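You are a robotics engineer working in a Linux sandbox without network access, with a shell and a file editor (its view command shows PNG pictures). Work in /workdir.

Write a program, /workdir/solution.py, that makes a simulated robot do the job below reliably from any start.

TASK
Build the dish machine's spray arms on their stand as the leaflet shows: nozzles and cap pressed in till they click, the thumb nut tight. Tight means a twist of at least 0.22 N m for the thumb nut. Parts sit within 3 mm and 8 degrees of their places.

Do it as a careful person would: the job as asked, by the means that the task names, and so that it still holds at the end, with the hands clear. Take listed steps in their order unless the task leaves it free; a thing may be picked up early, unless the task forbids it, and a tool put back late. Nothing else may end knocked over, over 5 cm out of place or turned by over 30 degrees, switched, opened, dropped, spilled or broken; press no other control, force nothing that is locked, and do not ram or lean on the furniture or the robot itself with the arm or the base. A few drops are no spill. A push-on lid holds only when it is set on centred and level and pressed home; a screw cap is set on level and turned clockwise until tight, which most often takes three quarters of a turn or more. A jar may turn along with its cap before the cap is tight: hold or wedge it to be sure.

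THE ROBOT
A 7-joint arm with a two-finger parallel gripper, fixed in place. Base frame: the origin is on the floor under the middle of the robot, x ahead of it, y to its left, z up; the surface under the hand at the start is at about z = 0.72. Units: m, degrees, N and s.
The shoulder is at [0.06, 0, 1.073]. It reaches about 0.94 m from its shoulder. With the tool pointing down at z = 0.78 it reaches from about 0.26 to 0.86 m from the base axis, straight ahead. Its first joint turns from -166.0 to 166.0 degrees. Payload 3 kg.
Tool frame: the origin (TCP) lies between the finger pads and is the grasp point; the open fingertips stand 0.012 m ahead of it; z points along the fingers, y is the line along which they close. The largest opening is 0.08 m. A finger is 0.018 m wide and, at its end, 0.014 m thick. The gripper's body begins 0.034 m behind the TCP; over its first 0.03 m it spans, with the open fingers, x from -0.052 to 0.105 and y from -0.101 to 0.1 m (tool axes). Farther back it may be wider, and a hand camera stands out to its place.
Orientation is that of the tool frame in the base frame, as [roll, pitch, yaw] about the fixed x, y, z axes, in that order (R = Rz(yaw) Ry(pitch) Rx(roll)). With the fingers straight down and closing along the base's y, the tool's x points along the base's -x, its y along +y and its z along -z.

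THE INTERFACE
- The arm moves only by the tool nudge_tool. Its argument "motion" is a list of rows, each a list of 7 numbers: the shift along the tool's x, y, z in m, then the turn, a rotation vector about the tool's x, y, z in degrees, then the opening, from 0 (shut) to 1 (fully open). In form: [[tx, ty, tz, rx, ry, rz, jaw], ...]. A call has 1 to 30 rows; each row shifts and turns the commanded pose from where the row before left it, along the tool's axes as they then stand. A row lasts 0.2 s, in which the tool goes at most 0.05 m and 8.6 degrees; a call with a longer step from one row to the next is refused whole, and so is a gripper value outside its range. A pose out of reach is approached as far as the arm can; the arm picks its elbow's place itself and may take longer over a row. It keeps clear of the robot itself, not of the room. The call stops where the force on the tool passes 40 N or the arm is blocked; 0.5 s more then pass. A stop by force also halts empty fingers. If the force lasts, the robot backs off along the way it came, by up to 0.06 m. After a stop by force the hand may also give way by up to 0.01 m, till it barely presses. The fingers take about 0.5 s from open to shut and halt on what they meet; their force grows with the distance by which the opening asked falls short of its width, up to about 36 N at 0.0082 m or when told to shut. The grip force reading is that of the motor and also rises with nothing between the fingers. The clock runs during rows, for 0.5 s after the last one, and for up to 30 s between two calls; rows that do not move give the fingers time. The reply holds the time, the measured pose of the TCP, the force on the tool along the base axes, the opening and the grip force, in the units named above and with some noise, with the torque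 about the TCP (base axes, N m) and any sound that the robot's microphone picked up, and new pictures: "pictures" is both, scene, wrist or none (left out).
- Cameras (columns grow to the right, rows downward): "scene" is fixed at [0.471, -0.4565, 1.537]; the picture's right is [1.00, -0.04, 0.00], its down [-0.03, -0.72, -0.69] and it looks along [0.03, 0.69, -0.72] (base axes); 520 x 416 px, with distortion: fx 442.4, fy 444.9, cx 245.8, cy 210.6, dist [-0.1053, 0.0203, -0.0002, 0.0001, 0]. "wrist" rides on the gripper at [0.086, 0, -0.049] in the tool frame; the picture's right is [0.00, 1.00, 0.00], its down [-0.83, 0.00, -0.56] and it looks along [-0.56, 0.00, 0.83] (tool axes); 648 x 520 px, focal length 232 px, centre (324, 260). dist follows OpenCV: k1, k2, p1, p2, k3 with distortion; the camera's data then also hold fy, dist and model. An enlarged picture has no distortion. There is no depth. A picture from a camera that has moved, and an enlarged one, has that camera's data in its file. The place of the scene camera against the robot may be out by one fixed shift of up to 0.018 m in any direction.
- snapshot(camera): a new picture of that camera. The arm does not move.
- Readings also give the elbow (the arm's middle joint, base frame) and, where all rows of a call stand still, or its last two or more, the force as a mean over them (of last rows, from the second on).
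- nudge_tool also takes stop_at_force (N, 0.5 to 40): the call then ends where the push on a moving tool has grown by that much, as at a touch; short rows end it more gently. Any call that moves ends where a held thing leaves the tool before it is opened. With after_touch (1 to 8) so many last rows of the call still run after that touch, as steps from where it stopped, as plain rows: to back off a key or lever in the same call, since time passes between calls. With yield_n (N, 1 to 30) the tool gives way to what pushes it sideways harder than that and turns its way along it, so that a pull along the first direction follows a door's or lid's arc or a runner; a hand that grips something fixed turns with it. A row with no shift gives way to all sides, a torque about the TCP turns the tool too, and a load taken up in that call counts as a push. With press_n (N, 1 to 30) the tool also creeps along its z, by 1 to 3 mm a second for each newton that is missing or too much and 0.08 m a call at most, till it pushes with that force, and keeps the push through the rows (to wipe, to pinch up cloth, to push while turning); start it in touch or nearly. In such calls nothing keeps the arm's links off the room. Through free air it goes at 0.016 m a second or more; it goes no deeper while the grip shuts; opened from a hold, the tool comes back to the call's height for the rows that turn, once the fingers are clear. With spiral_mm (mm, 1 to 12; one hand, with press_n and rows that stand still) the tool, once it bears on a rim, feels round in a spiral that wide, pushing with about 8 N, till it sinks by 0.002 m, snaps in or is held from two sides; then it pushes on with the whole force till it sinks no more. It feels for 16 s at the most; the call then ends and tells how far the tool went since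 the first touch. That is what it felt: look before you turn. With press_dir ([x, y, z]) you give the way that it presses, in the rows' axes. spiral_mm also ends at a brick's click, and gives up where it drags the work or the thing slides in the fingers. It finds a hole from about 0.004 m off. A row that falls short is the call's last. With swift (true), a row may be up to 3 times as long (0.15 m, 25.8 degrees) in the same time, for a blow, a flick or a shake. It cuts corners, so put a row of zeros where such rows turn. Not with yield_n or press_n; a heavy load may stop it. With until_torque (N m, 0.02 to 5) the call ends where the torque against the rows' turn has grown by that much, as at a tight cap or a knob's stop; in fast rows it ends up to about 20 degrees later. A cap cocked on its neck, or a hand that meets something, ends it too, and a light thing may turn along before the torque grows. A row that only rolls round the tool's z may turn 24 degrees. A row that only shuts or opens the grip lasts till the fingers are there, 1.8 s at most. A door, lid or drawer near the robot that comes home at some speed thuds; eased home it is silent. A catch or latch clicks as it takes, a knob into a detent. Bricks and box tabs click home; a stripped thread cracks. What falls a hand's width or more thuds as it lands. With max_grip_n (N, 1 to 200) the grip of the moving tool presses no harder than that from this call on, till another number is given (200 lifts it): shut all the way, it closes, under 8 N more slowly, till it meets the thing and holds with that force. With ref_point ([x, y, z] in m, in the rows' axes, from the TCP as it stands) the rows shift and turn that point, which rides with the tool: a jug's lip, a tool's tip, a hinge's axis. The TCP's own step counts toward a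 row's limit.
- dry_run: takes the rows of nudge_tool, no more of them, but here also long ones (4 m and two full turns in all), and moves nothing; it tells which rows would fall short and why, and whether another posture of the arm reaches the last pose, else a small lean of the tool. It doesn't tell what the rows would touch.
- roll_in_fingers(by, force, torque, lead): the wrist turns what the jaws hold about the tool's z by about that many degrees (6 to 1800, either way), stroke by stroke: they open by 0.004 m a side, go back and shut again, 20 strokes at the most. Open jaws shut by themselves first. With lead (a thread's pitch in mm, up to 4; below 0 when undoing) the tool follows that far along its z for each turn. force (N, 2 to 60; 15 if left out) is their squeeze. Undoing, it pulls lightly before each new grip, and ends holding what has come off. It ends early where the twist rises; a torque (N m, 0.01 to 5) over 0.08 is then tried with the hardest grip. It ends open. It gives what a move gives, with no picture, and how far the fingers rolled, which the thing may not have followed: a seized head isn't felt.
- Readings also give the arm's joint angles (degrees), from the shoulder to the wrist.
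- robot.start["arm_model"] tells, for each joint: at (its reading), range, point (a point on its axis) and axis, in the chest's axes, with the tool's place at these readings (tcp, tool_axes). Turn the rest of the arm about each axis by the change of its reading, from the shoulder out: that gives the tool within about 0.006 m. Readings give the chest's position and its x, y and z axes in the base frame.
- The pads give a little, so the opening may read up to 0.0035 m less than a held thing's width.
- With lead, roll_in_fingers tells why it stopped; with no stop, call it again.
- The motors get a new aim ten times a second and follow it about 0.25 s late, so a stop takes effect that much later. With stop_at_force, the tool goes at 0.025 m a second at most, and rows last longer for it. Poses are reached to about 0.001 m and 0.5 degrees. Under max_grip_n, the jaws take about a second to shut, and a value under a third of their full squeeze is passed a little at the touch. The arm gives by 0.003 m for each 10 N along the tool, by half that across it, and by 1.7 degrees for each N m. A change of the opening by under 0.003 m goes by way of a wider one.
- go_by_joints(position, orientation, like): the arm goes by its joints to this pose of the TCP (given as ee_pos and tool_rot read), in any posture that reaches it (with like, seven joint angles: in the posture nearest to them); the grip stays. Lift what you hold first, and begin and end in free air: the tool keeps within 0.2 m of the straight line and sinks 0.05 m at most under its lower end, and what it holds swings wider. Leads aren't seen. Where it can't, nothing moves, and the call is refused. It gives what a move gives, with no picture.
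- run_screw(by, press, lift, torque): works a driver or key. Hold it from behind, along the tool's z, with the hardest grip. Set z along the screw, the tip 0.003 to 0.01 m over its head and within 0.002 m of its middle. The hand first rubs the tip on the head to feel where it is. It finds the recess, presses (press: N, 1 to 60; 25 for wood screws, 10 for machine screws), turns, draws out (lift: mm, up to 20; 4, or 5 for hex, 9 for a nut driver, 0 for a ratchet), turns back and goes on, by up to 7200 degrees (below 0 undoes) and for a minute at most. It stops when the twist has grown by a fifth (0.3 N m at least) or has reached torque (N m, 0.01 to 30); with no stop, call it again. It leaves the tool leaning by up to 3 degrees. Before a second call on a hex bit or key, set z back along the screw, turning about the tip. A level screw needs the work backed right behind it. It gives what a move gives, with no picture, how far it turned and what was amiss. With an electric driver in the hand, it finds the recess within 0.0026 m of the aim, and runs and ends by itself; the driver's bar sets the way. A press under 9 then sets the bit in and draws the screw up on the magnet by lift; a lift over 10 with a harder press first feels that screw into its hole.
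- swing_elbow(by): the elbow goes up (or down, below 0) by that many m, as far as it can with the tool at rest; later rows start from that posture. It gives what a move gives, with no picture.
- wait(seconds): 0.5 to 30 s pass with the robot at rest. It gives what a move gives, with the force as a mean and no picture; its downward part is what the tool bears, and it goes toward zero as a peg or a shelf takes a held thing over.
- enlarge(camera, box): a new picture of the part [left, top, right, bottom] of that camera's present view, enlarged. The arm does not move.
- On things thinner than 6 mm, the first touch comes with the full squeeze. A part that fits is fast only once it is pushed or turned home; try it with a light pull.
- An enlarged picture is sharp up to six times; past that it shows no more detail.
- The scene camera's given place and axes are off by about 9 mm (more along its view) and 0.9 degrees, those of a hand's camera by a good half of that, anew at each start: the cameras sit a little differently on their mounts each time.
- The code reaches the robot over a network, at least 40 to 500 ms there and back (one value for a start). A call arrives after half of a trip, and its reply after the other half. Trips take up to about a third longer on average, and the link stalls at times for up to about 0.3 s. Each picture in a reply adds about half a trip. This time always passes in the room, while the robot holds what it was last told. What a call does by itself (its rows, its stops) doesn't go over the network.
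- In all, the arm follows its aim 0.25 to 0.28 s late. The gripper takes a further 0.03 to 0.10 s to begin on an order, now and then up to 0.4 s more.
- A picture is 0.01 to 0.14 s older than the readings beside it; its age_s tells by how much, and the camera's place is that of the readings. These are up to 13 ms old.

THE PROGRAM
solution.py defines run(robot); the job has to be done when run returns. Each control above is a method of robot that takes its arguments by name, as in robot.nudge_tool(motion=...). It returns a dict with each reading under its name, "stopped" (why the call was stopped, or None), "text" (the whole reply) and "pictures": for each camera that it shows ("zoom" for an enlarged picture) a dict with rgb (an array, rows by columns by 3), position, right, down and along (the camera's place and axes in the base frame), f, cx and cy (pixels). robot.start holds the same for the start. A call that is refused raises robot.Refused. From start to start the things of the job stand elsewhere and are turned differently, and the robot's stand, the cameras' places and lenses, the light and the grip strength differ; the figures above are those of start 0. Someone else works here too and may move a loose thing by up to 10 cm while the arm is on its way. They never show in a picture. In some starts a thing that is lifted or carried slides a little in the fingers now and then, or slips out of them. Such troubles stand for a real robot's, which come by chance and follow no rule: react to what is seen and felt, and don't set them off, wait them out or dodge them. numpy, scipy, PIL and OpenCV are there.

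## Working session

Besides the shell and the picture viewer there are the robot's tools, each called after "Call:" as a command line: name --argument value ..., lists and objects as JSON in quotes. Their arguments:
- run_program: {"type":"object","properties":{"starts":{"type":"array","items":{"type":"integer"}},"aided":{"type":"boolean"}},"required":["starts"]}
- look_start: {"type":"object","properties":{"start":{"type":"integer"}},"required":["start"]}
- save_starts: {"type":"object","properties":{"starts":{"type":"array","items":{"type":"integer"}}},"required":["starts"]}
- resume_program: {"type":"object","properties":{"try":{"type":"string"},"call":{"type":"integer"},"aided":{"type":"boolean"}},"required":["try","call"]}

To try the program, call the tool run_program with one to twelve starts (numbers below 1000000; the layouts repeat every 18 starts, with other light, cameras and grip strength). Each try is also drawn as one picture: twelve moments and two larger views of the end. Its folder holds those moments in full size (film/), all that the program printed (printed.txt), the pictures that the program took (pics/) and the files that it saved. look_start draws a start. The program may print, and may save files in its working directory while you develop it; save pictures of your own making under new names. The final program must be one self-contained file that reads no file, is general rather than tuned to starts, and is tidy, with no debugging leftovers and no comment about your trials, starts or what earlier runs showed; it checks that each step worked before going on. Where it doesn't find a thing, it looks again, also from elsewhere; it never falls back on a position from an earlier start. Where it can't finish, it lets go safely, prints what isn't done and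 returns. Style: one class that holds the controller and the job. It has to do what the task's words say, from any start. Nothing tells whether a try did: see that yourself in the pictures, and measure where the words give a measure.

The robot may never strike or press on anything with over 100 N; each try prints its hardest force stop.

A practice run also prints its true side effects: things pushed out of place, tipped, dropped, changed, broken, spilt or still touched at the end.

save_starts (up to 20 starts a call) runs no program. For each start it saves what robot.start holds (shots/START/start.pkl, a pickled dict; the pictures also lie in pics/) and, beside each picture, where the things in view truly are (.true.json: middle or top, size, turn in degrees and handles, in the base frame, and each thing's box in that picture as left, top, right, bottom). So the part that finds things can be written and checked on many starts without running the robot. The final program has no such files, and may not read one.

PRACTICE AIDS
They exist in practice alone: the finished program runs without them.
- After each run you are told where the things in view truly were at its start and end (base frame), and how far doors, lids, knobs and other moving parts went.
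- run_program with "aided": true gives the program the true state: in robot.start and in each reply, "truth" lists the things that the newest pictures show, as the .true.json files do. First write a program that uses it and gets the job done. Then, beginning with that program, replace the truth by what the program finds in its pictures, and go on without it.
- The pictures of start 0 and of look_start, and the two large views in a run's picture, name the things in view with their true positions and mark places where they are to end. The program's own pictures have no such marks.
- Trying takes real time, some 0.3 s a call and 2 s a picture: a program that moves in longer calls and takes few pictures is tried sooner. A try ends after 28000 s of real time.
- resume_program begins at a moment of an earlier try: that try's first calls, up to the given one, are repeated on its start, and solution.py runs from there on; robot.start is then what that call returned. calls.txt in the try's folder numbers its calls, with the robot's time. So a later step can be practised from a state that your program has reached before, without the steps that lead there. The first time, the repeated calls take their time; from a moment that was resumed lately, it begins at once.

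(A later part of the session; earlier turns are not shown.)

```bash
cd /workdir && ls && ls src dev runs && wc -l src/*.py && cat src/00_head.py src/01_shapes.py src/02_hand.py
```

```text
dev
pics
runs
shots
solution.py
src
start0
tmp
dev:
P8.pkl
base.py
build.py
cal.py
data8.py
eng.py
hand.py
m1.py
m2.py
m3.py
m4.py
m5.py
mont.py
rec.py
t1.py
t2.py
t3.py
t4.py
t5.py
x1.py

runs:
002_start11
003_start11
004_start14
005_start8
006_start8
007_start8
008_start8
009_start8
010_start8
011_start8
012_start8
013_start0
013_start12
013_start14
013_start15
013_start6
013_start9

src:
00_head.py
01_shapes.py
02_hand.py
10_motion.py
20_vision.py
30_find.py
  155 src/00_head.py
   59 src/01_shapes.py
   19 src/02_hand.py
  192 src/10_motion.py
  219 src/20_vision.py
   99 src/30_find.py
  743 total
"""Builds the dish machine's spray arm set on its stand, in the leaflet's order.

Lengths are in mm and angles in degrees; poses are 4 x 4 matrices in the base frame.
A thing's own frame has its origin in the middle of its underside and z upward.
"""
from types import SimpleNamespace as Record

import cv2
import numpy as np
from numpy.linalg import inv, norm
from scipy.optimize import least_squares
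from scipy.spatial.transform import Rotation


def shift(x=0.0, y=0.0, z=0.0):
    pose = np.eye(4)
    pose[:3, 3] = x, y, z
    return pose


def turn(axis, angle):
    i, j = {"x": (1, 2), "y": (2, 0), "z": (0, 1)}[axis]
    pose = np.eye(4)
    pose[i, i] = pose[j, j] = np.cos(np.radians(angle))
    pose[j, i] = np.sin(np.radians(angle))
    pose[i, j] = -pose[j, i]
    return pose


def pointing(yaw=0.0, tilt=0.0):
    """The tool's axes when it points down; a positive tilt raises the hand camera."""
    return turn("z", yaw) @ turn("x", 180) @ turn("y", tilt)


def heading(vector):
    return np.degrees(np.arctan2(vector[..., 1], vector[..., 0]))


def to_pose(vector):
    """Pose from a shift and a rotation vector."""
    pose = shift(*vector[:3])
    pose[:3, :3] = Rotation.from_rotvec(vector[3:], degrees=True).as_matrix()
    return pose


def to_vector(pose):
    return np.r_[pose[:3, 3], Rotation.from_matrix(pose[:3, :3]).as_rotvec(degrees=True)]


def apply(pose, points):
    return np.asarray(points) @ pose[:3, :3].T + pose[:3, 3]


def unit(vectors):
    return vectors / (norm(vectors, axis=-1, keepdims=True) + 1e-9)


def angle(a, b):
    return np.degrees(np.arccos(np.clip(unit(a) @ unit(b), -1, 1)))


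def grid(*axes):
    return np.stack(np.meshgrid(*axes, indexing="ij"), -1).reshape(-1, len(axes)).astype(float)


def circle(radius, sides=48):
    a = np.arange(sides) * 2 * np.pi / sides
    return radius * np.c_[np.cos(a), np.sin(a)]


def rectangle(x, y, radius=0):
    corners = np.array([(1, 1), (-1, 1), (-1, -1), (1, -1)]) * (x - radius, y - radius)
    if not radius:
        return corners.astype(float)
    a = np.radians(np.arange(4)[:, None] * 90 + np.linspace(0, 90, 7))
    return (corners[:, None] + radius * np.stack([np.cos(a), np.sin(a)], -1)).reshape(-1, 2)


def solid(outline, levels, at=np.eye(4), hollow=False):
    """A convex outline swept along z; a level is z, or (z, growth of the outline there)."""
    z, growth = np.array([v if isinstance(v, tuple) else (v, 0) for v in levels], float).T
    outline = np.array(outline, float)
    normals = unit(np.roll(outline, -1, 0) - outline)[:, ::-1] * (1, -1)
    return Record(outline=outline, normals=normals, offsets=(normals * outline).sum(1), z=z,
                  growth=growth, at=at, back=inv(at), hollow=hollow)


def solid_distance(s, points):
    """Signed distance of points from one solid; a hollow is open at both ends."""
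    p = apply(s.back, points)
    if len(s.outline) >= 48:
        side = np.hypot(p[:, 0], p[:, 1]) - s.outline[0, 0]
    else:
        side = (s.normals @ p[:, :2].T - s.offsets[:, None]).max(0)
    side -= np.interp(p[:, 2], s.z, s.growth)
    end = np.maximum(s.z[0] - p[:, 2], p[:, 2] - s.z[-1]) - s.hollow
    return np.where((side > 0) & (end > 0), np.hypot(side, end), np.maximum(side, end))


def distance(solids, points):
    """Signed distance of points from a union of solids less its hollows."""
    d = np.min([solid_distance(s, points) for s in solids if not s.hollow], 0)
    inside = d < 0
    if inside.any():
        for s in solids:
            if s.hollow:
                d[inside] = np.maximum(d[inside], -solid_distance(s, points[inside]))
    return d


def solid_edges(s, spacing):
    """Samples of a solid's edges: point, tangent and the normals of the two faces that meet."""
    count, before = len(s.outline), np.roll(s.normals, 1, 0)
    mitre = (s.normals + before) / (1 + (s.normals * before).sum(1))[:, None]
    loops = [np.c_[s.outline + g * mitre, np.full(count, z)] for z, g in zip(s.z, s.growth)]
    walls = [unit(np.c_[s.normals * dz, np.full(count, -dg)]) * (-1 if s.hollow else 1)
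             for dz, dg in zip(np.diff(s.z), np.diff(s.growth))]
    lid = np.tile([0.0, 0.0, 1.0], (count, 1))
    faces, rows = [-lid, *walls, lid], []
    for k, loop in enumerate(loops):
        sides = np.roll(loop, -1, 0) - loop
        ends = np.cumsum(norm(sides, axis=1))
        n = max(14, int(ends[-1] / spacing))
        along = (np.arange(n) + 0.5) * ends[-1] / n
        i = np.searchsorted(ends, along)
        points = loop[i] + sides[i] - unit(sides[i]) * (ends[i] - along)[:, None]
        rows.append(np.stack([points, unit(sides[i]), faces[k][i], faces[k + 1][i]], 1))
    for k, wall in enumerate([] if s.hollow else walls):
        rise = loops[k + 1] - loops[k]
        n = int(round(norm(rise[0]) / spacing))
        rows += [np.stack([loops[k] + rise * (j + 0.5) / n, unit(rise), wall, np.roll(wall, 1, 0)], 1)
                 for j in range(n)]
    rows = np.concatenate(rows) @ s.at[:3, :3].T
    rows[:, 0] += s.at[:3, 3]
    return rows


def shape(solids, spacing, colour="plain", period=0):
    """A thing's model; period is the turn about z after which it looks the same (0: round)."""
    kept = []
    for s in solids:
        rows = solid_edges(s, spacing)
        others = [o for o in solids if o is not s and not o.hollow]
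        if others and not s.hollow:
            rows = rows[distance(others, rows[:, 0] - 0.2 * (rows[:, 2] + rows[:, 3])) > 0]
        kept.append(rows)
    points, tangents, left, right = np.concatenate(kept).transpose(1, 0, 2)
    low, high = points.min(0), points.max(0)
    cloud = np.random.default_rng(0).uniform(low, high, (3000, 3))
    return Record(solids=solids, points=points, tangents=tangents, left=left, right=right,
                  sharp=(left * right).sum(1) < 0.88, low=low, high=high, middle=(low + high) / 2,
                  size=norm(high - low), body=cloud[distance(solids, cloud) < 0][:150],
                  colour=colour, period=period, outlines={})


def nozzle(stem, body, top, colour):
    return shape([solid(circle(stem), [(0, -1.2), 1.5, 9]),
                  solid(circle(body), [9, 19.4, (24, top - body)]),
                  solid(circle(2.4), [23.9, 24], hollow=True)], 1.3, colour)


def spray_arm(length, width, height, holes, bore):
    boss = [(30, width), (22, 22), (-22, 22), (-30, width),
            (-30, -width), (-22, -22), (22, -22), (30, -width)]
    return shape([solid(rectangle(length, width, 8), [0, height]), solid(boss, [0, height]),
                  solid(rectangle(12.4, 12.4), [0, height], hollow=True)]
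                 + [solid(circle(bore), [0, height], shift(x), True) for x in holes], 3, period=180)


def washer(radius, colour):
    bore = solid(circle(8.3), [(0, 1.2), 1.2, 8.8, (10, 1.2)], hollow=True)
    return shape([solid(circle(radius), [0, 10]), bore], 2.2, colour)


def cradle(x):
    horn = [(16.2, 35), (24, 35), (24, 45.5), (20, 45.5), (16.2, 40)]
    return [solid(rectangle(6, 24), [15, 35], shift(x))] + [
        solid(horn, [-6, 6], shift(x) @ turn("z", a) @ turn("x", 90)) for a in (90, -90)]


TABLE = 720.0
WASH_HOLES = (-52, 52, -91, 91, -130, 130)
CORNER_HOLES = (-169, 169)
RINSE_HOLES = (-55, 55, -100, 100)
RACK_HOLES = grid([-78, -26, 26, 78], [-52, 0, 52], [16])
SHAPES = {
    "robot": shape([solid(rectangle(165, 180), [-40, 0], shift(-60, 45)),
                    solid(circle(85), [0, 140, (250, 45), (410, 45)])], 30),
    "rack": shape([solid(rectangle(105, 80), [0, 16])]
                  + [solid(circle(5.4), [0, 16], shift(x, y), True) for x, y, _ in RACK_HOLES],
                  6, "yellow", 180),
    "mat": shape([solid(rectangle(144.5, 110), [0, 8])], 6, "green", 180),
    "leaflet": shape([solid(rectangle(210, 1), [0, 297], shift(0, 0, 5) @ turn("x", -30))], 8, period=360),
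    "stand": shape([solid(rectangle(170, 50), [4, 15]), solid(circle(8), [15, 101.5, (104.5, -2.4)]),
                    solid(circle(4.9), [104.5, 128.5, (131, -0.9)]), *cradle(-150), *cradle(150)],
                   3, period=180),
    "thrust ring": washer(22, "plain"),
    "hub": shape([solid(circle(23), [0, 10]), solid(rectangle(12, 12), [10, 66, (69, -1.65)]),
                  solid(circle(8.3), [0, 69], hollow=True)], 2.2, period=90),
    "wash arm": spray_arm(188, 15, 20, WASH_HOLES + CORNER_HOLES, 5.05),
    "wash nozzle": nozzle(4.85, 9.45, 6.35, "plain"),
    "corner nozzle": nozzle(4.85, 9.45, 6.35, "red"),
    "spacer": shape([solid(rectangle(17.9, 17.9, 3.4), [0, 24]),
                     solid(rectangle(12.5, 12.5), [0, 24], hollow=True)], 2.2, period=90),
    "rinse arm": spray_arm(118, 11, 16, RINSE_HOLES, 4.3),
    "collar": washer(18.9, "yellow"),
    "thumb nut": shape([solid(circle(17.9, 12), [5.4, 16], turn("z", 15)), solid(circle(11), [0, 5.4]),
                        solid(circle(5.25), [0, 16], hollow=True)], 2, period=30),
    "rinse nozzle": nozzle(3.87, 7.95, 4.65, "blue"),
    "cap": shape([solid(circle(9.5), [0, 13, (17, -3.4)]), solid(circle(5.1), [0, 8], hollow=True)],
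                 1.3, "yellow"),
}


def block(x, y, z, spacing):
    """Points on the faces of a box that spans the given ranges."""
    points = grid(*(np.linspace(a, b, 2 * int(np.ceil((b - a) / spacing / 2)) + 1) for a, b in (x, y, z)))
    return points[((points == points.min(0)) | (points == points.max(0))).any(1)]


# The hand in the tool frame; a finger's y counts outward from its pad.
PAD_MIDDLE = 3.5
FINGERTIP = 12.0
CAMERA = np.array([86.0, 0.0, -49.0])
FINGER = np.concatenate([grid(np.linspace(-x, x, 5), np.linspace(0, y, 4), [z]) for x, y, z in (
    (9, 14, FINGERTIP), (9, 14, 4), (9, 15, -5), (10, 20, -14), (10.5, 26, -23), (10.5, 26, -33))])
PALM = np.concatenate([block((-18, 18), (-101, 101), (-60, -34), 10),
                       block((-29, 29), (-101, 101), (-110, -60), 18),
                       block((-52, -28), (-18, 18), (-82, -43), 10),
                       block((30, 80), (-6, 6), (-96, -70), 13),
                       apply(shift(*CAMERA) @ turn("y", -34), block((-17, 14), (-14, 14), (-27, 1), 9))])
```

```bash
cd /workdir && cat src/10_motion.py src/20_vision.py
```

```text
class SprayArmBuilder:
    """Finds the parts, plans the hand's ways among them and fits them one by one."""

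    def __init__(self, robot):
        self.robot = robot
        self.note(robot.start)
        self.opening = self.width
        self.camera_fix = np.eye(4)
        self.held = self.in_hand = None
        self.snapped = False
        chest = shift(*np.multiply(robot.start["chest position"], 1000))
        model = robot.start["arm_model"]
        tool = chest @ shift(*np.multiply(model["tcp"], 1000))
        tool[:3, :3] = Rotation.from_matrix(np.transpose(model["tool_axes"])).as_matrix()
        points, axes = apply(chest, np.multiply(model["point"], 1000)), unit(np.array(model["axis"]))
        twists = np.zeros((7, 4, 4))
        twists[:, :3, :3] = np.cross(np.eye(3), axes[:, None])
        twists[:, :3, 3] = np.cross(points, axes)
        low, high = np.transpose(model["range"])
        self.arm = Record(at=np.array(model["at"]), low=low, high=high, points=points, axes=axes,
                          twists=twists, tool=tool)
        self.lens = self.view(robot.start["pictures"]["wrist"])
        self.mount = inv(self.tool) @ self.lens.pose
        self.things = []
        self.add("robot", shift(*points[0]) @ shift(0, 0, -333))

    def add(self, kind, pose, score=1.0):
        self.things.append(Record(kind=kind, model=SHAPES[kind], pose=pose, score=score, fitted=False))
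        return self.things[-1]

    def thing(self, kind):
        return next((t for t in self.things if t.kind == kind), None)

    # ---- Moving ----

    def note(self, reply):
        """Keeps a reply's readings; returns why the call was stopped, if it was."""
        self.tool = shift(*np.multiply(reply["ee_pos"], 1000))
        self.tool[:3, :3] = Rotation.from_euler("xyz", reply["tool_rot"], degrees=True).as_matrix()
        self.joints = np.array(reply["joint angles"])
        self.width = reply["width"] * 1000
        self.force = np.array(reply.get("mean force", reply["ft_force"]))
        self.twist = reply["wrist_torque"][2]
        if any(sound in str(reply.get("heard")) for sound in ("snap", "click")):
            self.snapped = True
        return reply["stopped"]

    def move(self, *steps, pace=45.0, rest=0, **options):
        """Goes straight through poses; a number among the steps is a new opening of the fingers."""
        rows, at = [], self.tool
        for step in steps:
            if np.isscalar(step):
                self.opening = step
                rows.append([0.0] * 6 + [step / 80])
                continue
            way = to_vector(inv(at) @ step)
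            count = int(max(norm(way[:3]) / pace, norm(way[3:]) / 8)) + 1
            for k in range(count):
                along = way[:3] @ to_pose(way * k / count)[:3, :3]
                rows.append([*along / count / 1000, *way[3:] / count, self.opening / 80])
            at = step
        rows = np.array(rows + [[0.0] * 6 + [self.opening / 80]] * rest)
        for first in range(0, len(rows), 30):
            stopped = self.note(self.robot.nudge_tool(motion=rows[first:first + 30].tolist(), **options))
            if stopped:
                return stopped
        return None

    def chain(self, joints):
        """The tool's poses and the joints' points and axes for rows of joint angles."""
        pose, points, axes = np.tile(np.eye(4), (len(joints), 1, 1)), [], []
        turns = np.radians(joints - self.arm.at).T[:, :, None, None]
        for twist, point, axis, a in zip(self.arm.twists, self.arm.points, self.arm.axes, turns):
            points.append(pose[:, :3, :3] @ point + pose[:, :3, 3])
            axes.append(pose[:, :3, :3] @ axis)
            pose = pose @ (np.eye(4) + np.sin(a) * twist + (1 - np.cos(a)) * (twist @ twist))
        return pose @ self.arm.tool, np.stack(points, 1), np.stack(axes, 1)

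    def postures(self, goals):
        """The easiest joint angles for tool poses and their strain (inf: out of reach)."""
        goals = np.repeat(goals, 3, 0)
        seeds = np.tile([[0.0, 20, 0, 120, 0, 45, 0], [0, 20, 0, 140, 80, 30, -80], [0, 20, 0, 140, -80, 30, 80]],
                        (len(goals) // 3, 1))
        seeds[:, 0] = heading(goals[:, :3, 3] - 200 * goals[:, :3, 2] - self.arm.points[0])
        seeds[:, 6] = (seeds[:, 6] + seeds[:, 0] - heading(goals[:, :3, 1]) + 315) % 360 - 225
        joints, strain = self.solve(goals, seeds)
        best = (strain.reshape(-1, 3) + (0, 0.3, 0.3)).argmin(1) + np.arange(0, len(goals), 3)
        return joints[best], strain[best]

    def solve(self, goals, seeds):
        """Joint angles for tool poses, found from seeds and kept off their limits, and their strain."""
        goals = np.asarray(goals)
        joints = np.broadcast_to(seeds, (len(goals), 7))
        easy = self.arm.low + (20, 15, 20, 44, 20, 25, 15), self.arm.high - (20, 15, 20, 10, 20, 60, 15)
        liking = np.array([0, 0, 4, 0, 1, 0, 0]) * 2e-4
        for pull in np.r_[np.full(14, 10.0), 3, 1, 0.3, 0, 0, 0]:
            poses, points, axes = self.chain(joints)
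            spin = Rotation.from_matrix(goals[:, :3, :3] @ poses[:, :3, :3].transpose(0, 2, 1)).as_rotvec()
            error = np.c_[(goals - poses)[:, :3, 3] / 300, spin]
            slopes = np.dstack([np.cross(axes, poses[:, None, :3, 3] - points) / 300, axes])
            excess = joints - np.clip(joints, *easy)
            stiffness = pull * (liking + 2e-3 * (excess != 0) + 5e-4) + 3e-4
            spring = pull * np.radians(liking * joints + 2e-3 * excess)
            step = np.degrees(np.linalg.solve(slopes @ slopes.transpose(0, 2, 1) + stiffness[:, None] * np.eye(7),
                                              slopes @ error[..., None] - spring[..., None])[..., 0])
            step /= np.maximum(1, abs(step).max(1, keepdims=True) / 20)
            joints = np.clip(joints + step, self.arm.low + 2, self.arm.high - 2)
        strain = ((excess / 7) ** 2).sum(1) + (liking * joints ** 2).sum(1)
        return joints, np.where(norm(error, axis=1) < 0.002, strain, np.inf)

    def seconds(self, start, end):
        """About how long the arm takes between postures."""
        return (abs(end - start) * (1, 1, 0.5, 1, 1, 1, 0.8)).max(-1) / 30

    def clearance(self, joints, opening, in_hand=None, ignore=(), enough=30.0):
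        """The least gap between the room and the arm in these postures, with what it may hold."""
        poses, points, axes = self.chain(np.atleast_2d(joints))
        finger = FINGER + (0, opening / 2, 0)
        load = [] if in_hand is None else [apply(in_hand, self.held.model.points[::3])]
        hand = np.concatenate([PALM, finger, finger * (1, -1, 1), *load, grid([0], [0], [-150, -190, -230])])
        links = [points[:, 4] - back * axes[:, 4] + side * axes[:, 5] for back, side in
                 [*grid([0, 60, 120], [-55, 0, 55]), *grid([180, 240, 300, 360], [0])]]
        balls = np.concatenate([hand @ poses[:, :3, :3].transpose(0, 2, 1) + poses[:, None, :3, 3],
                                np.stack(links, 1)], 1)
        radii = np.zeros(balls.shape[:2])
        radii[:, :len(PALM)], radii[:, len(hand) - 3:] = 2, 60
        balls, radii = balls.reshape(-1, 3), radii.ravel()
        bottoms = balls[:, 2] - radii
        gap = min(enough, bottoms.min() - TABLE)
        for thing in self.things:
            if thing is self.held or any(thing is other for other in ignore):
                continue
            model = thing.model
            top = apply(thing.pose, model.middle)[2] + abs(thing.pose[2, :3]) @ (model.high - model.middle)
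            low = bottoms < top + gap
            local, size = (balls[low] - thing.pose[:3, 3]) @ thing.pose[:3, :3], radii[low]
            size = size + (8 if thing.kind == "leaflet" else 0)
            near = np.maximum(model.low - local, local - model.high).max(1) - size < gap
            if near.any():
                gap = min(gap, (distance(model.solids, local[near]) - size[near]).min())
        return gap

    def stations(self, pose, joints, rises):
        """Poses over a pose, drawn toward the middle of the arm's reach as far as need be."""
        outward = (pose[:3, 3] - self.arm.points[0]) * (1, 1, 0)
        aside = unit(outward) * np.sign(480 - norm(outward))
        slants = np.array([0, 0.3, 0.6, 1.0])
        poses = [shift(*aside * slant * max(rise - 30, 0) + (0, 0, rise)) @ pose
                 for rise, slant in grid(rises, slants)]
        postures, strain = self.solve(poses, joints)
        best = (strain.reshape(-1, 4) + 2 * slants).argmin(1) + 4 * np.arange(len(rises))
        return [Record(pose=poses[k], joints=postures[k], rise=rise)
                for k, rise in zip(best, rises) if np.isfinite(strain[k])]

    def routes(self, goal, joints):
        """Clear ways to a pose, the lowest first, each as the stations that it passes."""
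        rises = [0, 25, 50, 80, 110, 150, 200, 260, 330]
        opening = self.width if self.held else self.opening

        def gap(postures):
            return self.clearance(postures, opening, self.in_hand, enough=20)

        starts, ends = ([s for s in self.stations(*end, rises) if gap(s.joints) >= 19]
                        for end in ((self.tool, self.joints), (goal, joints)))
        pairs = [(a, b) for a in starts for b in ends]
        for a, b in sorted(pairs, key=lambda pair: sum(s.rise + 40 * (s.rise > 0) for s in pair)):
            count = int(abs(a.joints - b.joints)[:6].max() / 3 + abs(a.joints - b.joints)[6] / 12) + 3
            way = np.linspace(a.joints, b.joints, count)
            if gap(way[1::4]) >= 17 and gap(way) >= 17:
                yield a, b

    def swing(self, pose, joints, splits=2):
        """Goes by the joints to a pose, in halves where the robot refuses the whole way."""
        try:
            return self.note(self.robot.go_by_joints(
                position=(pose[:3, 3] / 1000).tolist(), like=joints.tolist(),
                orientation=Rotation.from_matrix(pose[:3, :3]).as_euler("xyz", degrees=True).tolist()))
        except self.robot.Refused as refusal:
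            if not splits:
                return str(refusal)
        half = (self.joints + joints) / 2
        return (self.swing(self.chain(half[None])[0][0], half, splits - 1)
                or self.swing(pose, joints, splits - 1))

    def travel(self, goal, joints):
        """Rises, crosses and sinks to a pose in free air; tells whether the tool got there."""
        for start, end in self.routes(goal, joints):
            lift = [shift(0, 0, 30) @ self.tool] * (start.rise > 30) + [start.pose]
            return not ((start.rise and self.move(*lift)) or self.swing(end.pose, end.joints)
                        or (end.rise and self.move(goal)))
        return False

    # ---- Pictures and model fitting ----

    def view(self, picture, wrist=True):
        """A picture with its camera's pose, its edge tensor and its colour classes."""
        given = shift(*np.asarray(picture["position"]) * 1000)
        axes = np.array([picture["right"], picture["down"], picture["along"]]).T
        given[:3, :3] = Rotation.from_matrix(axes).as_matrix()
        rgb = np.ascontiguousarray(picture["rgb"], np.uint8)
        f, centre = picture["f"], np.array([picture["cx"], picture["cy"]], float)
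        if "dist" in picture:
            lens = np.array([[f, 0, centre[0]], [0, picture["fy"], centre[1]], [0, 0, 1]])
            plain = np.array([[f, 0, centre[0]], [0, f, centre[1]], [0, 0, 1]])
            rgb = cv2.undistort(rgb, lens, np.array(picture["dist"], float), None, plain)
        level = cv2.GaussianBlur(np.log(rgb.astype(np.float32) + 40), (0, 0), 0.8)
        gx, gy = (cv2.Scharr(level, cv2.CV_32F, *d, scale=1 / 32) for d in ((1, 0), (0, 1)))
        tensor = np.dstack([(a * b) @ np.full(3, 1 / 3, np.float32)
                            for a, b in ((gx, gx), (gx, gy), (gy, gy))])
        hue, saturation, value = cv2.split(cv2.cvtColor(rgb, cv2.COLOR_RGB2HSV))
        vivid = (saturation > 90) & (value > 45)
        colours = {"red": vivid & ((hue < 8) | (hue > 168)) & (saturation > 120),
                   "yellow": vivid & (hue >= 11) & (hue < 38),
                   "green": vivid & (hue >= 45) & (hue < 88),
                   "blue": vivid & (hue >= 98) & (hue < 130) & (saturation > 150)}
        colours["plain"] = ~np.any(list(colours.values()), 0)
        return Record(rgb=rgb, f=f, centre=centre, given=given, tensor=tensor, colours=colours, maps={},
                      pose=given @ self.camera_fix if wrist else given, size=np.array(rgb.shape[1::-1]),
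                      free=np.ones(rgb.shape[:2], bool))

    def picture(self, point=None, radius=None):
        """A picture of the hand camera, enlarged to a radius around a point if these are given."""
        if point is None:
            view = self.view(self.robot.snapshot(camera="wrist")["pictures"]["wrist"])
        else:
            self.lens.pose = self.tool @ self.mount @ self.camera_fix
            pixel, depth = self.project(self.lens, point)
            size = self.lens.size
            half = size * np.clip(self.lens.f * radius / depth / size[1], 1 / 12, 0.48)
            pixel = np.clip(pixel, half, size - half)
            box = np.r_[pixel - half, pixel + half].round(1).tolist()
            view = self.view(self.robot.enlarge(camera="wrist", box=box)["pictures"]["zoom"])
        free = np.ones(view.free.shape, np.uint8)
        finger = (FINGER + (0, self.width / 2, 0)) * (1.1, 1, 1.1)
        for part in (finger, finger * (1, -1, 1), block((-18, 18), (-101, 101), (-60, -33), 200)):
            pixels = self.project(view, apply(self.tool, part))[0]
            cv2.fillConvexPoly(free, cv2.convexHull(np.int32(np.clip(pixels, -2e4, 2e4))), 0)
        view.free = free > 0
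        return view

    def look(self, point, radius, away, side=None, floor=0):
        """Takes the camera to a distance from a point, if wished on one side (a heading) of it."""
        stances = grid(np.arange(0, 360, 15), [-30, -15, 0, 15, 30])
        sight = shift(*turn("y", -20)[:3, 2] * -away - CAMERA)
        poses = np.array([shift(*point) @ pointing(*stance) @ sight for stance in stances])
        poses[:, 2, 3] = np.maximum(poses[:, 2, 3], floor)
        joints, cost = self.postures(poses)
        cost += self.seconds(self.joints, joints) + (stances[:, 1] / 15) ** 2
        if side is not None:
            cost += abs((stances[:, 0] - side + 180) % 360 - 180) / 8
        for k in np.argsort(cost)[:np.isfinite(cost).sum()]:
            if self.clearance(joints[k], self.opening) >= 25 and self.travel(poses[k], joints[k]):
                break
        return self.picture(point, radius)

    @staticmethod
    def project(view, points):
        """Pixels and depths of points."""
        local = (points - view.pose[:3, 3]) @ view.pose[:3, :3]
        depth = np.maximum(local[..., 2:], 1)
        return view.centre + view.f * local[..., :2] / depth, depth[..., 0]

    @staticmethod
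    def ground(view, pixels, height):
        """The points at a height that pixels show."""
        rays = np.insert((pixels - view.centre) / view.f, 2, 1, -1) @ view.pose[:3, :3].T
        return view.pose[:3, 3] + rays * (height - view.pose[2, 3]) / np.minimum(rays[..., 2:], -0.05)

    def sharpest(self, views, point, count):
        """The views that show a point in the finest detail."""
        scales = []
        for view in views:
            pixels, depth = self.project(view, point + grid([-10, 10], [-10, 10], [0]))
            scales.append(view.f / depth[0] * self.lookup(view.free, pixels).mean() ** 2)
        return [views[k] for k in np.argsort(scales)[::-1][:count] if scales[k] > 0.55 * max(scales)]

    @staticmethod
    def lookup(image, pixels):
        """An image's values at pixels, zero outside it."""
        u, v = np.moveaxis(np.rint(pixels).astype(int), -1, 0)
        inside = (u > 1) & (v > 1) & (u < image.shape[1] - 2) & (v < image.shape[0] - 2)
        return image[v * inside, u * inside] * inside

    @staticmethod
    def strength(tensor, nx, ny):
        """How surely an edge with this normal is there, from 0 to 1."""
        xx, xy, yy = np.moveaxis(tensor, -1, 0)
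        across = np.maximum(xx * nx * nx + 2 * xy * nx * ny + yy * ny * ny, 0)
        excess = np.maximum(np.sqrt(across) - 1.5 * np.sqrt(np.maximum(xx + yy - across, 0)) - 0.002, 0)
        return excess / (excess + 0.012)

    @staticmethod
    def visible(model, eye, fineness):
        """Which of a model's edge samples show from a point in its frame."""
        away = eye - model.middle
        key = (*np.rint(unit(away) * fineness).astype(int), int(fineness * model.size / norm(away) / 2))
        if key not in model.outlines:
            rays = unit(eye - model.points)
            left, right = (model.left * rays).sum(1) > 0, (model.right * rays).sum(1) > 0
            index = np.flatnonzero((left ^ right) | (model.sharp & left & right))
            starts = model.points[index] + 0.15 * (model.left[index] + model.right[index])
            steps = np.geomspace(0.8, 0.6 * model.size, 14)
            probes = starts[:, None] + rays[index, None] * steps[:, None]
            gaps = distance(model.solids, probes.reshape(-1, 3)).reshape(len(index), -1)
            model.outlines[key] = index[gaps.min(1) > -0.1]
        return model.outlines[key]

    def edges(self, model, pose, view, most=600):
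        """A model's visible edge samples: points, their pixels, normals in the picture, depths."""
        eye = view.pose[:3, 3] - pose[:3, 3]
        spin = heading(eye @ pose[:3, :3])
        pose = pose @ turn("z", spin - spin % model.period if model.period else spin)
        index = self.visible(model, eye @ pose[:3, :3], 40 if most > 100 else 8)
        if len(index) > most:
            index = index[np.linspace(0, len(index) - 1, most).astype(int)]
        points = apply(pose, model.points[index])
        pixels, depth = self.project(view, points)
        ahead = self.project(view, points + 0.1 * model.tangents[index] @ pose[:3, :3].T)[0]
        return points, pixels, unit(ahead - pixels)[:, ::-1] * (1, -1), depth

    def match(self, model, pose, view, reach):
        """For each edge sample in sight, the best edge of the picture within reach (mm) of it."""
        points, pixels, normals, depth = self.edges(model, pose, view)
        seen = self.lookup(view.free, pixels)
        if seen.sum() < 8:
            return None
        points, pixels, normals, depth = points[seen], pixels[seen], normals[seen], depth[seen]
        scale = view.f / depth
        span = np.maximum(reach * scale, 1.3)
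        half = int(min(span.max(), 60)) + 2
        steps = np.arange(-half, half + 1)
        spots = (pixels[:, None] + normals[:, None] * steps[:, None]).astype(np.float32)
        tensor = cv2.remap(view.tensor, spots, None, cv2.INTER_LINEAR)
        s = self.strength(tensor, normals[:, :1], normals[:, 1:])
        before, here, after = s[:, :-2], s[:, 1:-1], s[:, 2:]
        offset = steps[1:-1] + np.clip((after - before) / (4 * here - 2 * (before + after) + 1e-6), -0.5, 0.5)
        worth = here * (here >= before) * (here > after) * np.exp(-(offset / span[:, None]) ** 2)
        best = np.arange(len(points)), worth.argmax(1)
        slope = np.c_[normals, -(normals * (pixels - view.centre)).sum(1) / view.f] @ view.pose[:3, :3].T
        return Record(points=points, slope=slope, gap=offset[best] / scale, worth=worth[best],
                      scale=scale, span=span / scale)

    def fit(self, model, pose, views, reaches=(2, 1.4, 1, 0.7, 0.5, 0.35), prior=None):
        """Moves a model onto the pictures' edges; returns its score and pose.

        prior is (pose, axes, spreads): how far, in these axes, it may shift and turn from that pose.
        """
        home, axes, spreads = prior or (pose, np.eye(3), (6, 6, 6, 20, 20, 20))
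        spring = np.kron(np.eye(2), axes.T) / np.array(spreads, float)[:, None]
        for reach in reaches:
            found = [m for m in (self.match(model, pose, view, reach) for view in views) if m]
            if not found:
                return 0.0, pose
            points, slope, gap, worth, scale, span = (
                np.concatenate([vars(m)[name] for m in found]) for name in vars(found[0]))
            middle = apply(pose, model.middle)
            rows = np.c_[slope, np.radians(np.cross(points - middle, slope))]
            drift = np.r_[middle - apply(home, model.middle), to_vector(pose @ inv(home))[3:]]
            step = np.zeros(6)
            for _ in range(4):
                weight = worth / (1 + ((gap - rows @ step) / (0.4 * span)) ** 2) / (0.1 + 2 / scale ** 2)
                step = np.linalg.solve(rows.T * weight @ rows + spring.T @ spring,
                                       rows.T * weight @ gap - spring.T @ spring @ drift)
            pose = shift(*middle) @ to_pose(step) @ shift(*-middle) @ pose
        return self.score(model, pose, views), pose

    def score(self, model, pose, views):
        """How well the pictures bear a model out at a pose, by edges and colour, from 0 to 1."""
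        total = count = 0
        for view in views:
            found = self.match(model, pose, view, 0.5)
            if found:
                pixels = self.project(view, apply(pose, model.body))[0]
                seen = self.lookup(view.free, pixels)
                share = self.lookup(view.colours[model.colour], pixels)[seen].mean() if seen.any() else 1
                total += found.worth.sum() * min(1, share / (0.6 if model.colour == "plain" else 0.25))
                count += len(found.worth)
        return total / max(count, 40)

    def edge_maps(self, view, radius):
        """For eight directions, the strongest edge within radius pixels of each pixel."""
        if 0 not in view.maps:
            view.maps[0] = np.array([self.strength(view.tensor, *np.float32((np.cos(a), np.sin(a)))) * 255
                                     for a in np.arange(8) * np.pi / 8]).astype(np.uint8)
        if radius not in view.maps:
            disc = cv2.getStructuringElement(cv2.MORPH_ELLIPSE, (2 * radius + 1,) * 2)
            view.maps[radius] = np.array([cv2.GaussianBlur(cv2.dilate(m, disc), (0, 0), radius / 2)
                                          for m in view.maps[0]])
        return view.maps[radius]

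    def scan(self, model, pose, offsets, views, tolerance):
        """The edge score of a model at a pose shifted by each of the offsets."""
        total, count = np.zeros(len(offsets)), np.zeros(len(offsets))
        middle = offsets.mean(0)
        pose, offsets = shift(*middle) @ pose, offsets - middle
        for view in views:
            points, _, normals, depth = self.edges(model, pose, view, 64)
            maps = self.edge_maps(view, int(np.ceil(1.5 ** np.rint(
                np.log(tolerance * view.f / max(depth.mean(), 60)) / np.log(1.5)) - 0.6)))
            way = np.rint(np.arctan2(normals[:, 1], normals[:, 0]) * 8 / np.pi).astype(int) % 8
            a = np.float32((points - view.pose[:3, 3]) @ view.pose[:3, :3]).T[:, None, :]
            b = np.float32(offsets @ view.pose[:3, :3]).T[:, :, None]
            zoom = np.float32(view.f) / np.maximum(a[2] + b[2], 1)
            u, v = (((a[i] + b[i]) * zoom + np.float32(view.centre[i] + 0.5)).astype(np.int32) for i in (0, 1))
            inside = (u >= 0) & (v >= 0) & (u < view.size[0]) & (v < view.size[1])
            flat = (v * int(view.size[0]) + u) * inside
            inside &= view.free.ravel()[flat]
            total += (maps.ravel()[flat + way * view.free.size] * inside).sum(1)
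            count += inside.sum(1)
        return total / 255 / np.maximum(count, 55)
```

```bash
cd /workdir && cat src/30_find.py && cat dev/rec.py dev/x1.py dev/eng.py dev/t4.py dev/build.py; nproc; free -g
```

```text
    # ---- Finding things ----

    def plan_view(self, view, image, frame, half, step):
        """An image of a view as seen square on a frame's xy plane, with the points that it shows."""
        x, y = np.meshgrid(*(np.arange(-h, h + step / 2, step) for h in half))
        points = apply(frame, np.dstack([x, y, 0 * x]))
        return cv2.remap(image, np.float32(self.project(view, points)[0]), None, cv2.INTER_LINEAR), points

    def find_board(self, kind, views):
        """The pose of the rack or the mat, from the patch of its colour that fits its size best."""
        model, found = SHAPES[kind], []
        for view in views:
            mask, points = self.plan_view(view, np.uint8(view.colours[model.colour] & view.free),
                                          shift(300, 0, TABLE + model.high[2]), (700, 1000), 3)
            mask = cv2.morphologyEx(mask, cv2.MORPH_CLOSE, np.ones((21, 21), np.uint8))
            for contour in cv2.findContours(mask, cv2.RETR_EXTERNAL, cv2.CHAIN_APPROX_SIMPLE)[0]:
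                if cv2.contourArea(contour) * 9 > model.high[0] * model.high[1]:
                    middle, sides, yaw = cv2.minAreaRect(np.float32(points[contour[:, 0, 1], contour[:, 0, 0], :2]))
                    misfit = norm(np.sort(sides)[::-1] / 2 / model.high[:2] - 1)
                    found.append((misfit, shift(*middle, TABLE) @ turn("z", yaw + 90 * (sides[0] < sides[1]))))
        misfit, pose = min(found, key=lambda f: f[0], default=(1, None))
        return pose if misfit < 0.3 else None

    def find_long(self, kind, views):
        """The score and pose of a long thing, sought along the straight edges in the pictures."""
        model, leaning = SHAPES[kind], kind == "leaflet"
        bar = model.solids[0]
        length, width = bar.outline.max(0)
        ends = np.concatenate([self.ground(view, self.lines(view), TABLE + (5 if leaning else bar.z[1]))
                               for view in views])
        spans = norm(ends[:, 1] - ends[:, 0], axis=1)
        tried, found = [], []
        for k in np.argsort(-spans):
            if not 0.4 * length < spans[k] < 2.1 * length or norm(ends[k, 0, :2]) > 1100 or any(
                    (abs(apply(back, ends[k]))[:, :2] < (1.5 * length, 3)).all() for back in tried):
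                continue
            line = shift(*ends[k].mean(0)[:2], TABLE) @ turn("z", heading(ends[k, 1] - ends[k, 0]))
            if leaning and line[:2, 1] @ line[:2, 3] < 0:
                line = line @ turn("z", 180)
            tried.append(inv(line))
            play = length - spans[k] / 2 + 12
            sides = np.add.outer([-width, width], [-3, 0, 3]).ravel()
            offsets = grid(np.arange(-play, play, 3), sides, [0, 6]) @ line[:3, :3].T
            scores = self.scan(model, line, offsets, views, 2.5)
            found.append((scores.max(), shift(*offsets[scores.argmax()]) @ line))
        spreads = (8, 8, 4, 8, 8, 5) if "arm" in kind else (8, 8, 0.3, 0.1, 0.1, 5)
        fits = []
        for _, pose in sorted(found, key=lambda f: -f[0])[:5]:
            home = pose if "arm" in kind else shift(0, 0, TABLE - pose[2, 3]) @ pose
            fits.append(self.fit(model, pose, views, (5, 3, 3, 2, 1.4, 1, 0.7), (home, np.eye(3), spreads)))
        return max(fits, key=lambda f: f[0], default=(0.0, None))

    @staticmethod
    def lines(view):
        """The end pixels of a view's straight edges."""
        if "lines" not in view.maps:
            found = cv2.createLineSegmentDetector().detect(np.ascontiguousarray(view.rgb[..., 0]))[0]
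            view.maps["lines"] = np.zeros((0, 2, 2)) if found is None else found.reshape(-1, 2, 2)
        return view.maps["lines"]

    def rack_holes(self, view, rack):
        """The rack's open holes in a view: where they are on the rack, and their pixels."""
        model = SHAPES["rack"]
        offsets = grid(np.arange(-36, 37, 3), np.arange(-36, 37, 3), [0])
        turned = [rack @ turn("z", a) for a in (-6, -3, 0, 3, 6)]
        scores = np.array([self.scan(model, pose, offsets, [view], 3.5) for pose in turned])
        i, j = np.unravel_index(scores.argmax(), scores.shape)
        pose = self.fit(model, shift(*offsets[j]) @ turned[i], [view], (6, 4, 3, 2, 2, 1.4, 1))[1]
        rows = []
        for hole in RACK_HOLES:
            patch, points = self.plan_view(view, view.rgb[..., 1] * view.free, pose @ shift(*hole), (10, 10), 0.25)
            rim = norm(points - apply(pose, hole), axis=2) > 8.5
            dark = np.clip((0.88 - patch / max(np.median(patch[rim]), 1)) / 0.2, 0, 1)
            if dark[rim].mean() < 0.01 and 55 < dark.sum() / 16 < 150:
                rows.append(np.r_[hole, self.project(view, np.tensordot(dark, points, 2) / dark.sum())[0]])
        return np.reshape(rows, (-1, 5))

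    def calibrate(self, views, rack):
        """Finds how the hand camera sits on its mount from the rack's holes; tells whether it could."""
        sights = [(view, self.rack_holes(view, rack.pose)) for view in views]
        sights = [(view, holes) for view, holes in sights if len(holes) >= 6]
        if len(sights) < 4:
            return False

        def misses(x):
            pose, rows = rack.pose @ to_pose(np.r_[x[6:9], 0, 0, x[9]]), [x[:6] / 100, x[8:9]]
            for view, holes in sights:
                view.pose = view.given @ to_pose(x[:6])
                rows.append((self.project(view, apply(pose, holes[:, :3]))[0] - holes[:, 3:]).ravel())
            return np.concatenate(rows)

        best = least_squares(misses, np.zeros(10), loss="soft_l1", f_scale=0.4)
        self.debug = best.x, np.median(abs(best.fun)), [len(h) for _, h in sights]
        if np.percentile(abs(best.fun), 90) > 1.0:
            return False
        self.camera_fix = to_pose(best.x[:6])
        rack.pose = rack.pose @ to_pose(np.r_[best.x[6:8], 0, 0, 0, best.x[9]])
        return True

import pickle, time
np.set_printoptions(precision=1, suppress=True, linewidth=220)
class Rec:
    def __init__(s, robot):
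        s._r = robot; s.start = robot.start; s.Refused = robot.Refused; s._t = time.time()
        s._f = open('calls.pkl', 'wb'); pickle.dump(('start', {}, robot.start), s._f); s._l = open('trace.txt', 'w')
    def __getattr__(s, name):
        def call(**k):
            import sys
            f = sys._getframe(1); who = []
            while f and len(who) < 4 and f.f_code.co_name != 'run': who.append(f.f_code.co_name); f = f.f_back
            try: r = getattr(s._r, name)(**k)
            except s.Refused as e:
                pickle.dump((name, k, str(e)), s._f); print('REFUSED', name, k, e, file=s._l, flush=True); raise
            pickle.dump((name, k, r), s._f); s._f.flush()
            line = '%4.0f/%3.0f %6s %s %s' % (time.time() - s._t, time.process_time(), r.get('time_s'), name[:5], '<'.join(who))
            if 'ee_pos' in r:
                line += ' p%s r%s F%s Mz%.2f w%.1f q%s' % (np.array(r['ee_pos']) * 1000, np.array(r['tool_rot']), np.array(r.get('mean force', r['ft_force'])), r['wrist_torque'][2], r['width'] * 1000, np.rint(r['joint angles']).astype(int))
                if 'like' in k and abs(np.array(k['like']) - r['joint angles']).max() > 12: line += ' LIKE%s' % np.rint(k['like']).astype(int)
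                for key in ('heard', 'stopped'):
                    if r.get(key): line += ' %s:%s' % (key.upper(), str(r[key])[:70])
            print(' '.join(line.split()), file=s._l, flush=True)
            return r
        return call
def run(robot):
    robot=Rec(robot); b=SprayArmBuilder(robot); V=[b.view(robot.start['pictures']['scene'],False),b.lens]
    R,M=b.find_board('rack',V),b.find_board('mat',V)
    F=shift(*(R[:3,3]+M[:3,3])/2)@turn('z',heading(R[:3,3]-M[:3,3]))
    for u in (-420,-140,140,420):
        b.look(apply(F,[u,0,0]),400,400,floor=1040)
        for v in (-115,115): b.picture(apply(F,[u,v,0]),185)
    b.add('rack',R); b.add('leaflet',F@shift(20,230)); side=heading(b.tool[:3,0])
    for a,d in ((0,200),(-80,200),(80,200)): b.look(apply(R,[0,0,16]),135,d,side=side+a)
    b.picture()
import sys,pickle,time,json,glob,os; sys.path.insert(0,'/workdir/dev')
from build import src
open('/workdir/tmp/sol_%d.py'%(os.getpid()%8),'w').write(src)
exec(compile(src,'/workdir/tmp/sol_%d.py'%(os.getpid()%8),'exec'))
from mont import mont
np.set_printoptions(precision=2,suppress=True,linewidth=200)
def draw(v,model,pose,view,crop=True,size=430,im=None):
    pts,px,n,d=v.edges(model,pose,view)
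    im=view.rgb[...,::-1].copy(); lo=np.zeros(2,int); hi=view.size
    if crop: lo=np.clip(px.min(0)-12,0,view.size-20).astype(int); hi=np.clip(px.max(0)+12,20,view.size).astype(int)
    s=size/max(hi-lo); im=cv2.resize(im[lo[1]:hi[1],lo[0]:hi[0]],None,fx=s,fy=s,interpolation=cv2.INTER_CUBIC)
    for p in (px-lo+.5)*s-.5: cv2.circle(im,tuple(np.rint(np.clip(p,-1e4,1e4)*8).astype(int)),7,(255,0,255),-1,cv2.LINE_AA,3)
    return im
def shot(i): return pickle.load(open(f'/workdir/shots/{i}/start.pkl','rb'))
NAMES={'spindle stand':'stand','square hub':'hub','long wash arm':'wash arm','square spacer':'spacer','short rinse arm':'rinse arm','bronze collar':'collar','spindle cap':'cap'}
def truth(i):
    out={}
    for f in glob.glob(f'/workdir/shots/{i%18}/pics/*.true.json'):
        d=json.load(open(f))
        for t in (d if isinstance(d,list) else d['things']): out[tuple(t['centre'])]=Record(kind=NAMES.get(t['name'],t['name']),c=np.array(t['centre'])*1000,yaw=t['yaw'],tilt=t['tilt'])
    return list(out.values())
def calls(d):
    f=open(f'/workdir/runs/{d}/calls.pkl','rb'); out=[]
    while 1:
        try: out.append(pickle.load(f))
        except Exception: return out
def loadviews(d,fix=None):
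    C=calls(d); cur=[None]
    rb=Record(start=C[0][2],snapshot=lambda **k:{'pictures':{'wrist':cur[0]}}); b=SprayArmBuilder(rb); V=[]
    if fix is not None: b.camera_fix=fix
    for i,(n,k,r) in enumerate(C[1:],1):
        if isinstance(r,str): continue
        if 'ee_pos' in r: b.note(r)
        for c,p in r['pictures'].items():
            if k.get('camera')=='wrist': cur[0]=p; V.append(b.picture()); V[-1].call=i; V[-1].tool=b.tool; V[-1].truth=r.get('truth'); V[-1].width=b.width
    return b,V,C
exec(open('/workdir/dev/eng.py').read())
ims=[]
for d in sys.argv[1:]:
    i=int(d.split('start')[1]); b,V,C=loadviews(d); s=C[0][2]; S=[b.view(s['pictures']['scene'],False),b.lens]; W=V[0:12:3]
    rack=b.add('rack',b.find_board('rack',W)); t=time.time(); sc,L=b.find_long('leaflet',W); print(d,'leaflet',round(sc,2),to_vector(L),round(time.time()-t,1))
    t=time.time(); print(b.calibrate(V[6:15],rack),*b.debug,round(time.time()-t,1))
    for v in V: v.pose=v.given@b.camera_fix
    for k in ('leaflet','stand','wash arm','rinse arm'):
        t=time.time(); sc,P=b.find_long(k,W); t=time.time()-t; sc2,P2=b.fit(SHAPES[k],P,V)
        print('   ',k,round(sc,2),round(sc2,2),to_vector(P2),[(apply(P,SHAPES[k].middle)-x.c,apply(P2,SHAPES[k].middle)-x.c,x.tilt) for x in truth(i) if x.kind==k],round(angle(P2[:3,2],np.array([0,0,1.]))),round(t,1))
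        if k=='leaflet': ims.append(draw(b,SHAPES[k],P,S[0],False,520))
mont(ims,'/workdir/tmp/m.png',3)
import glob,sys
src=''.join(open(f).read() for f in sorted(glob.glob('/workdir/src/*.py')))
if __name__=='__main__':
    open('/workdir/solution.py','w').write(src+''.join('\n'+open(f).read() for f in sys.argv[1:]))
2
               total        used        free      shared  buff/cache   available
Mem:               3           0           3           0           0           3
Swap:              0           0           0
```

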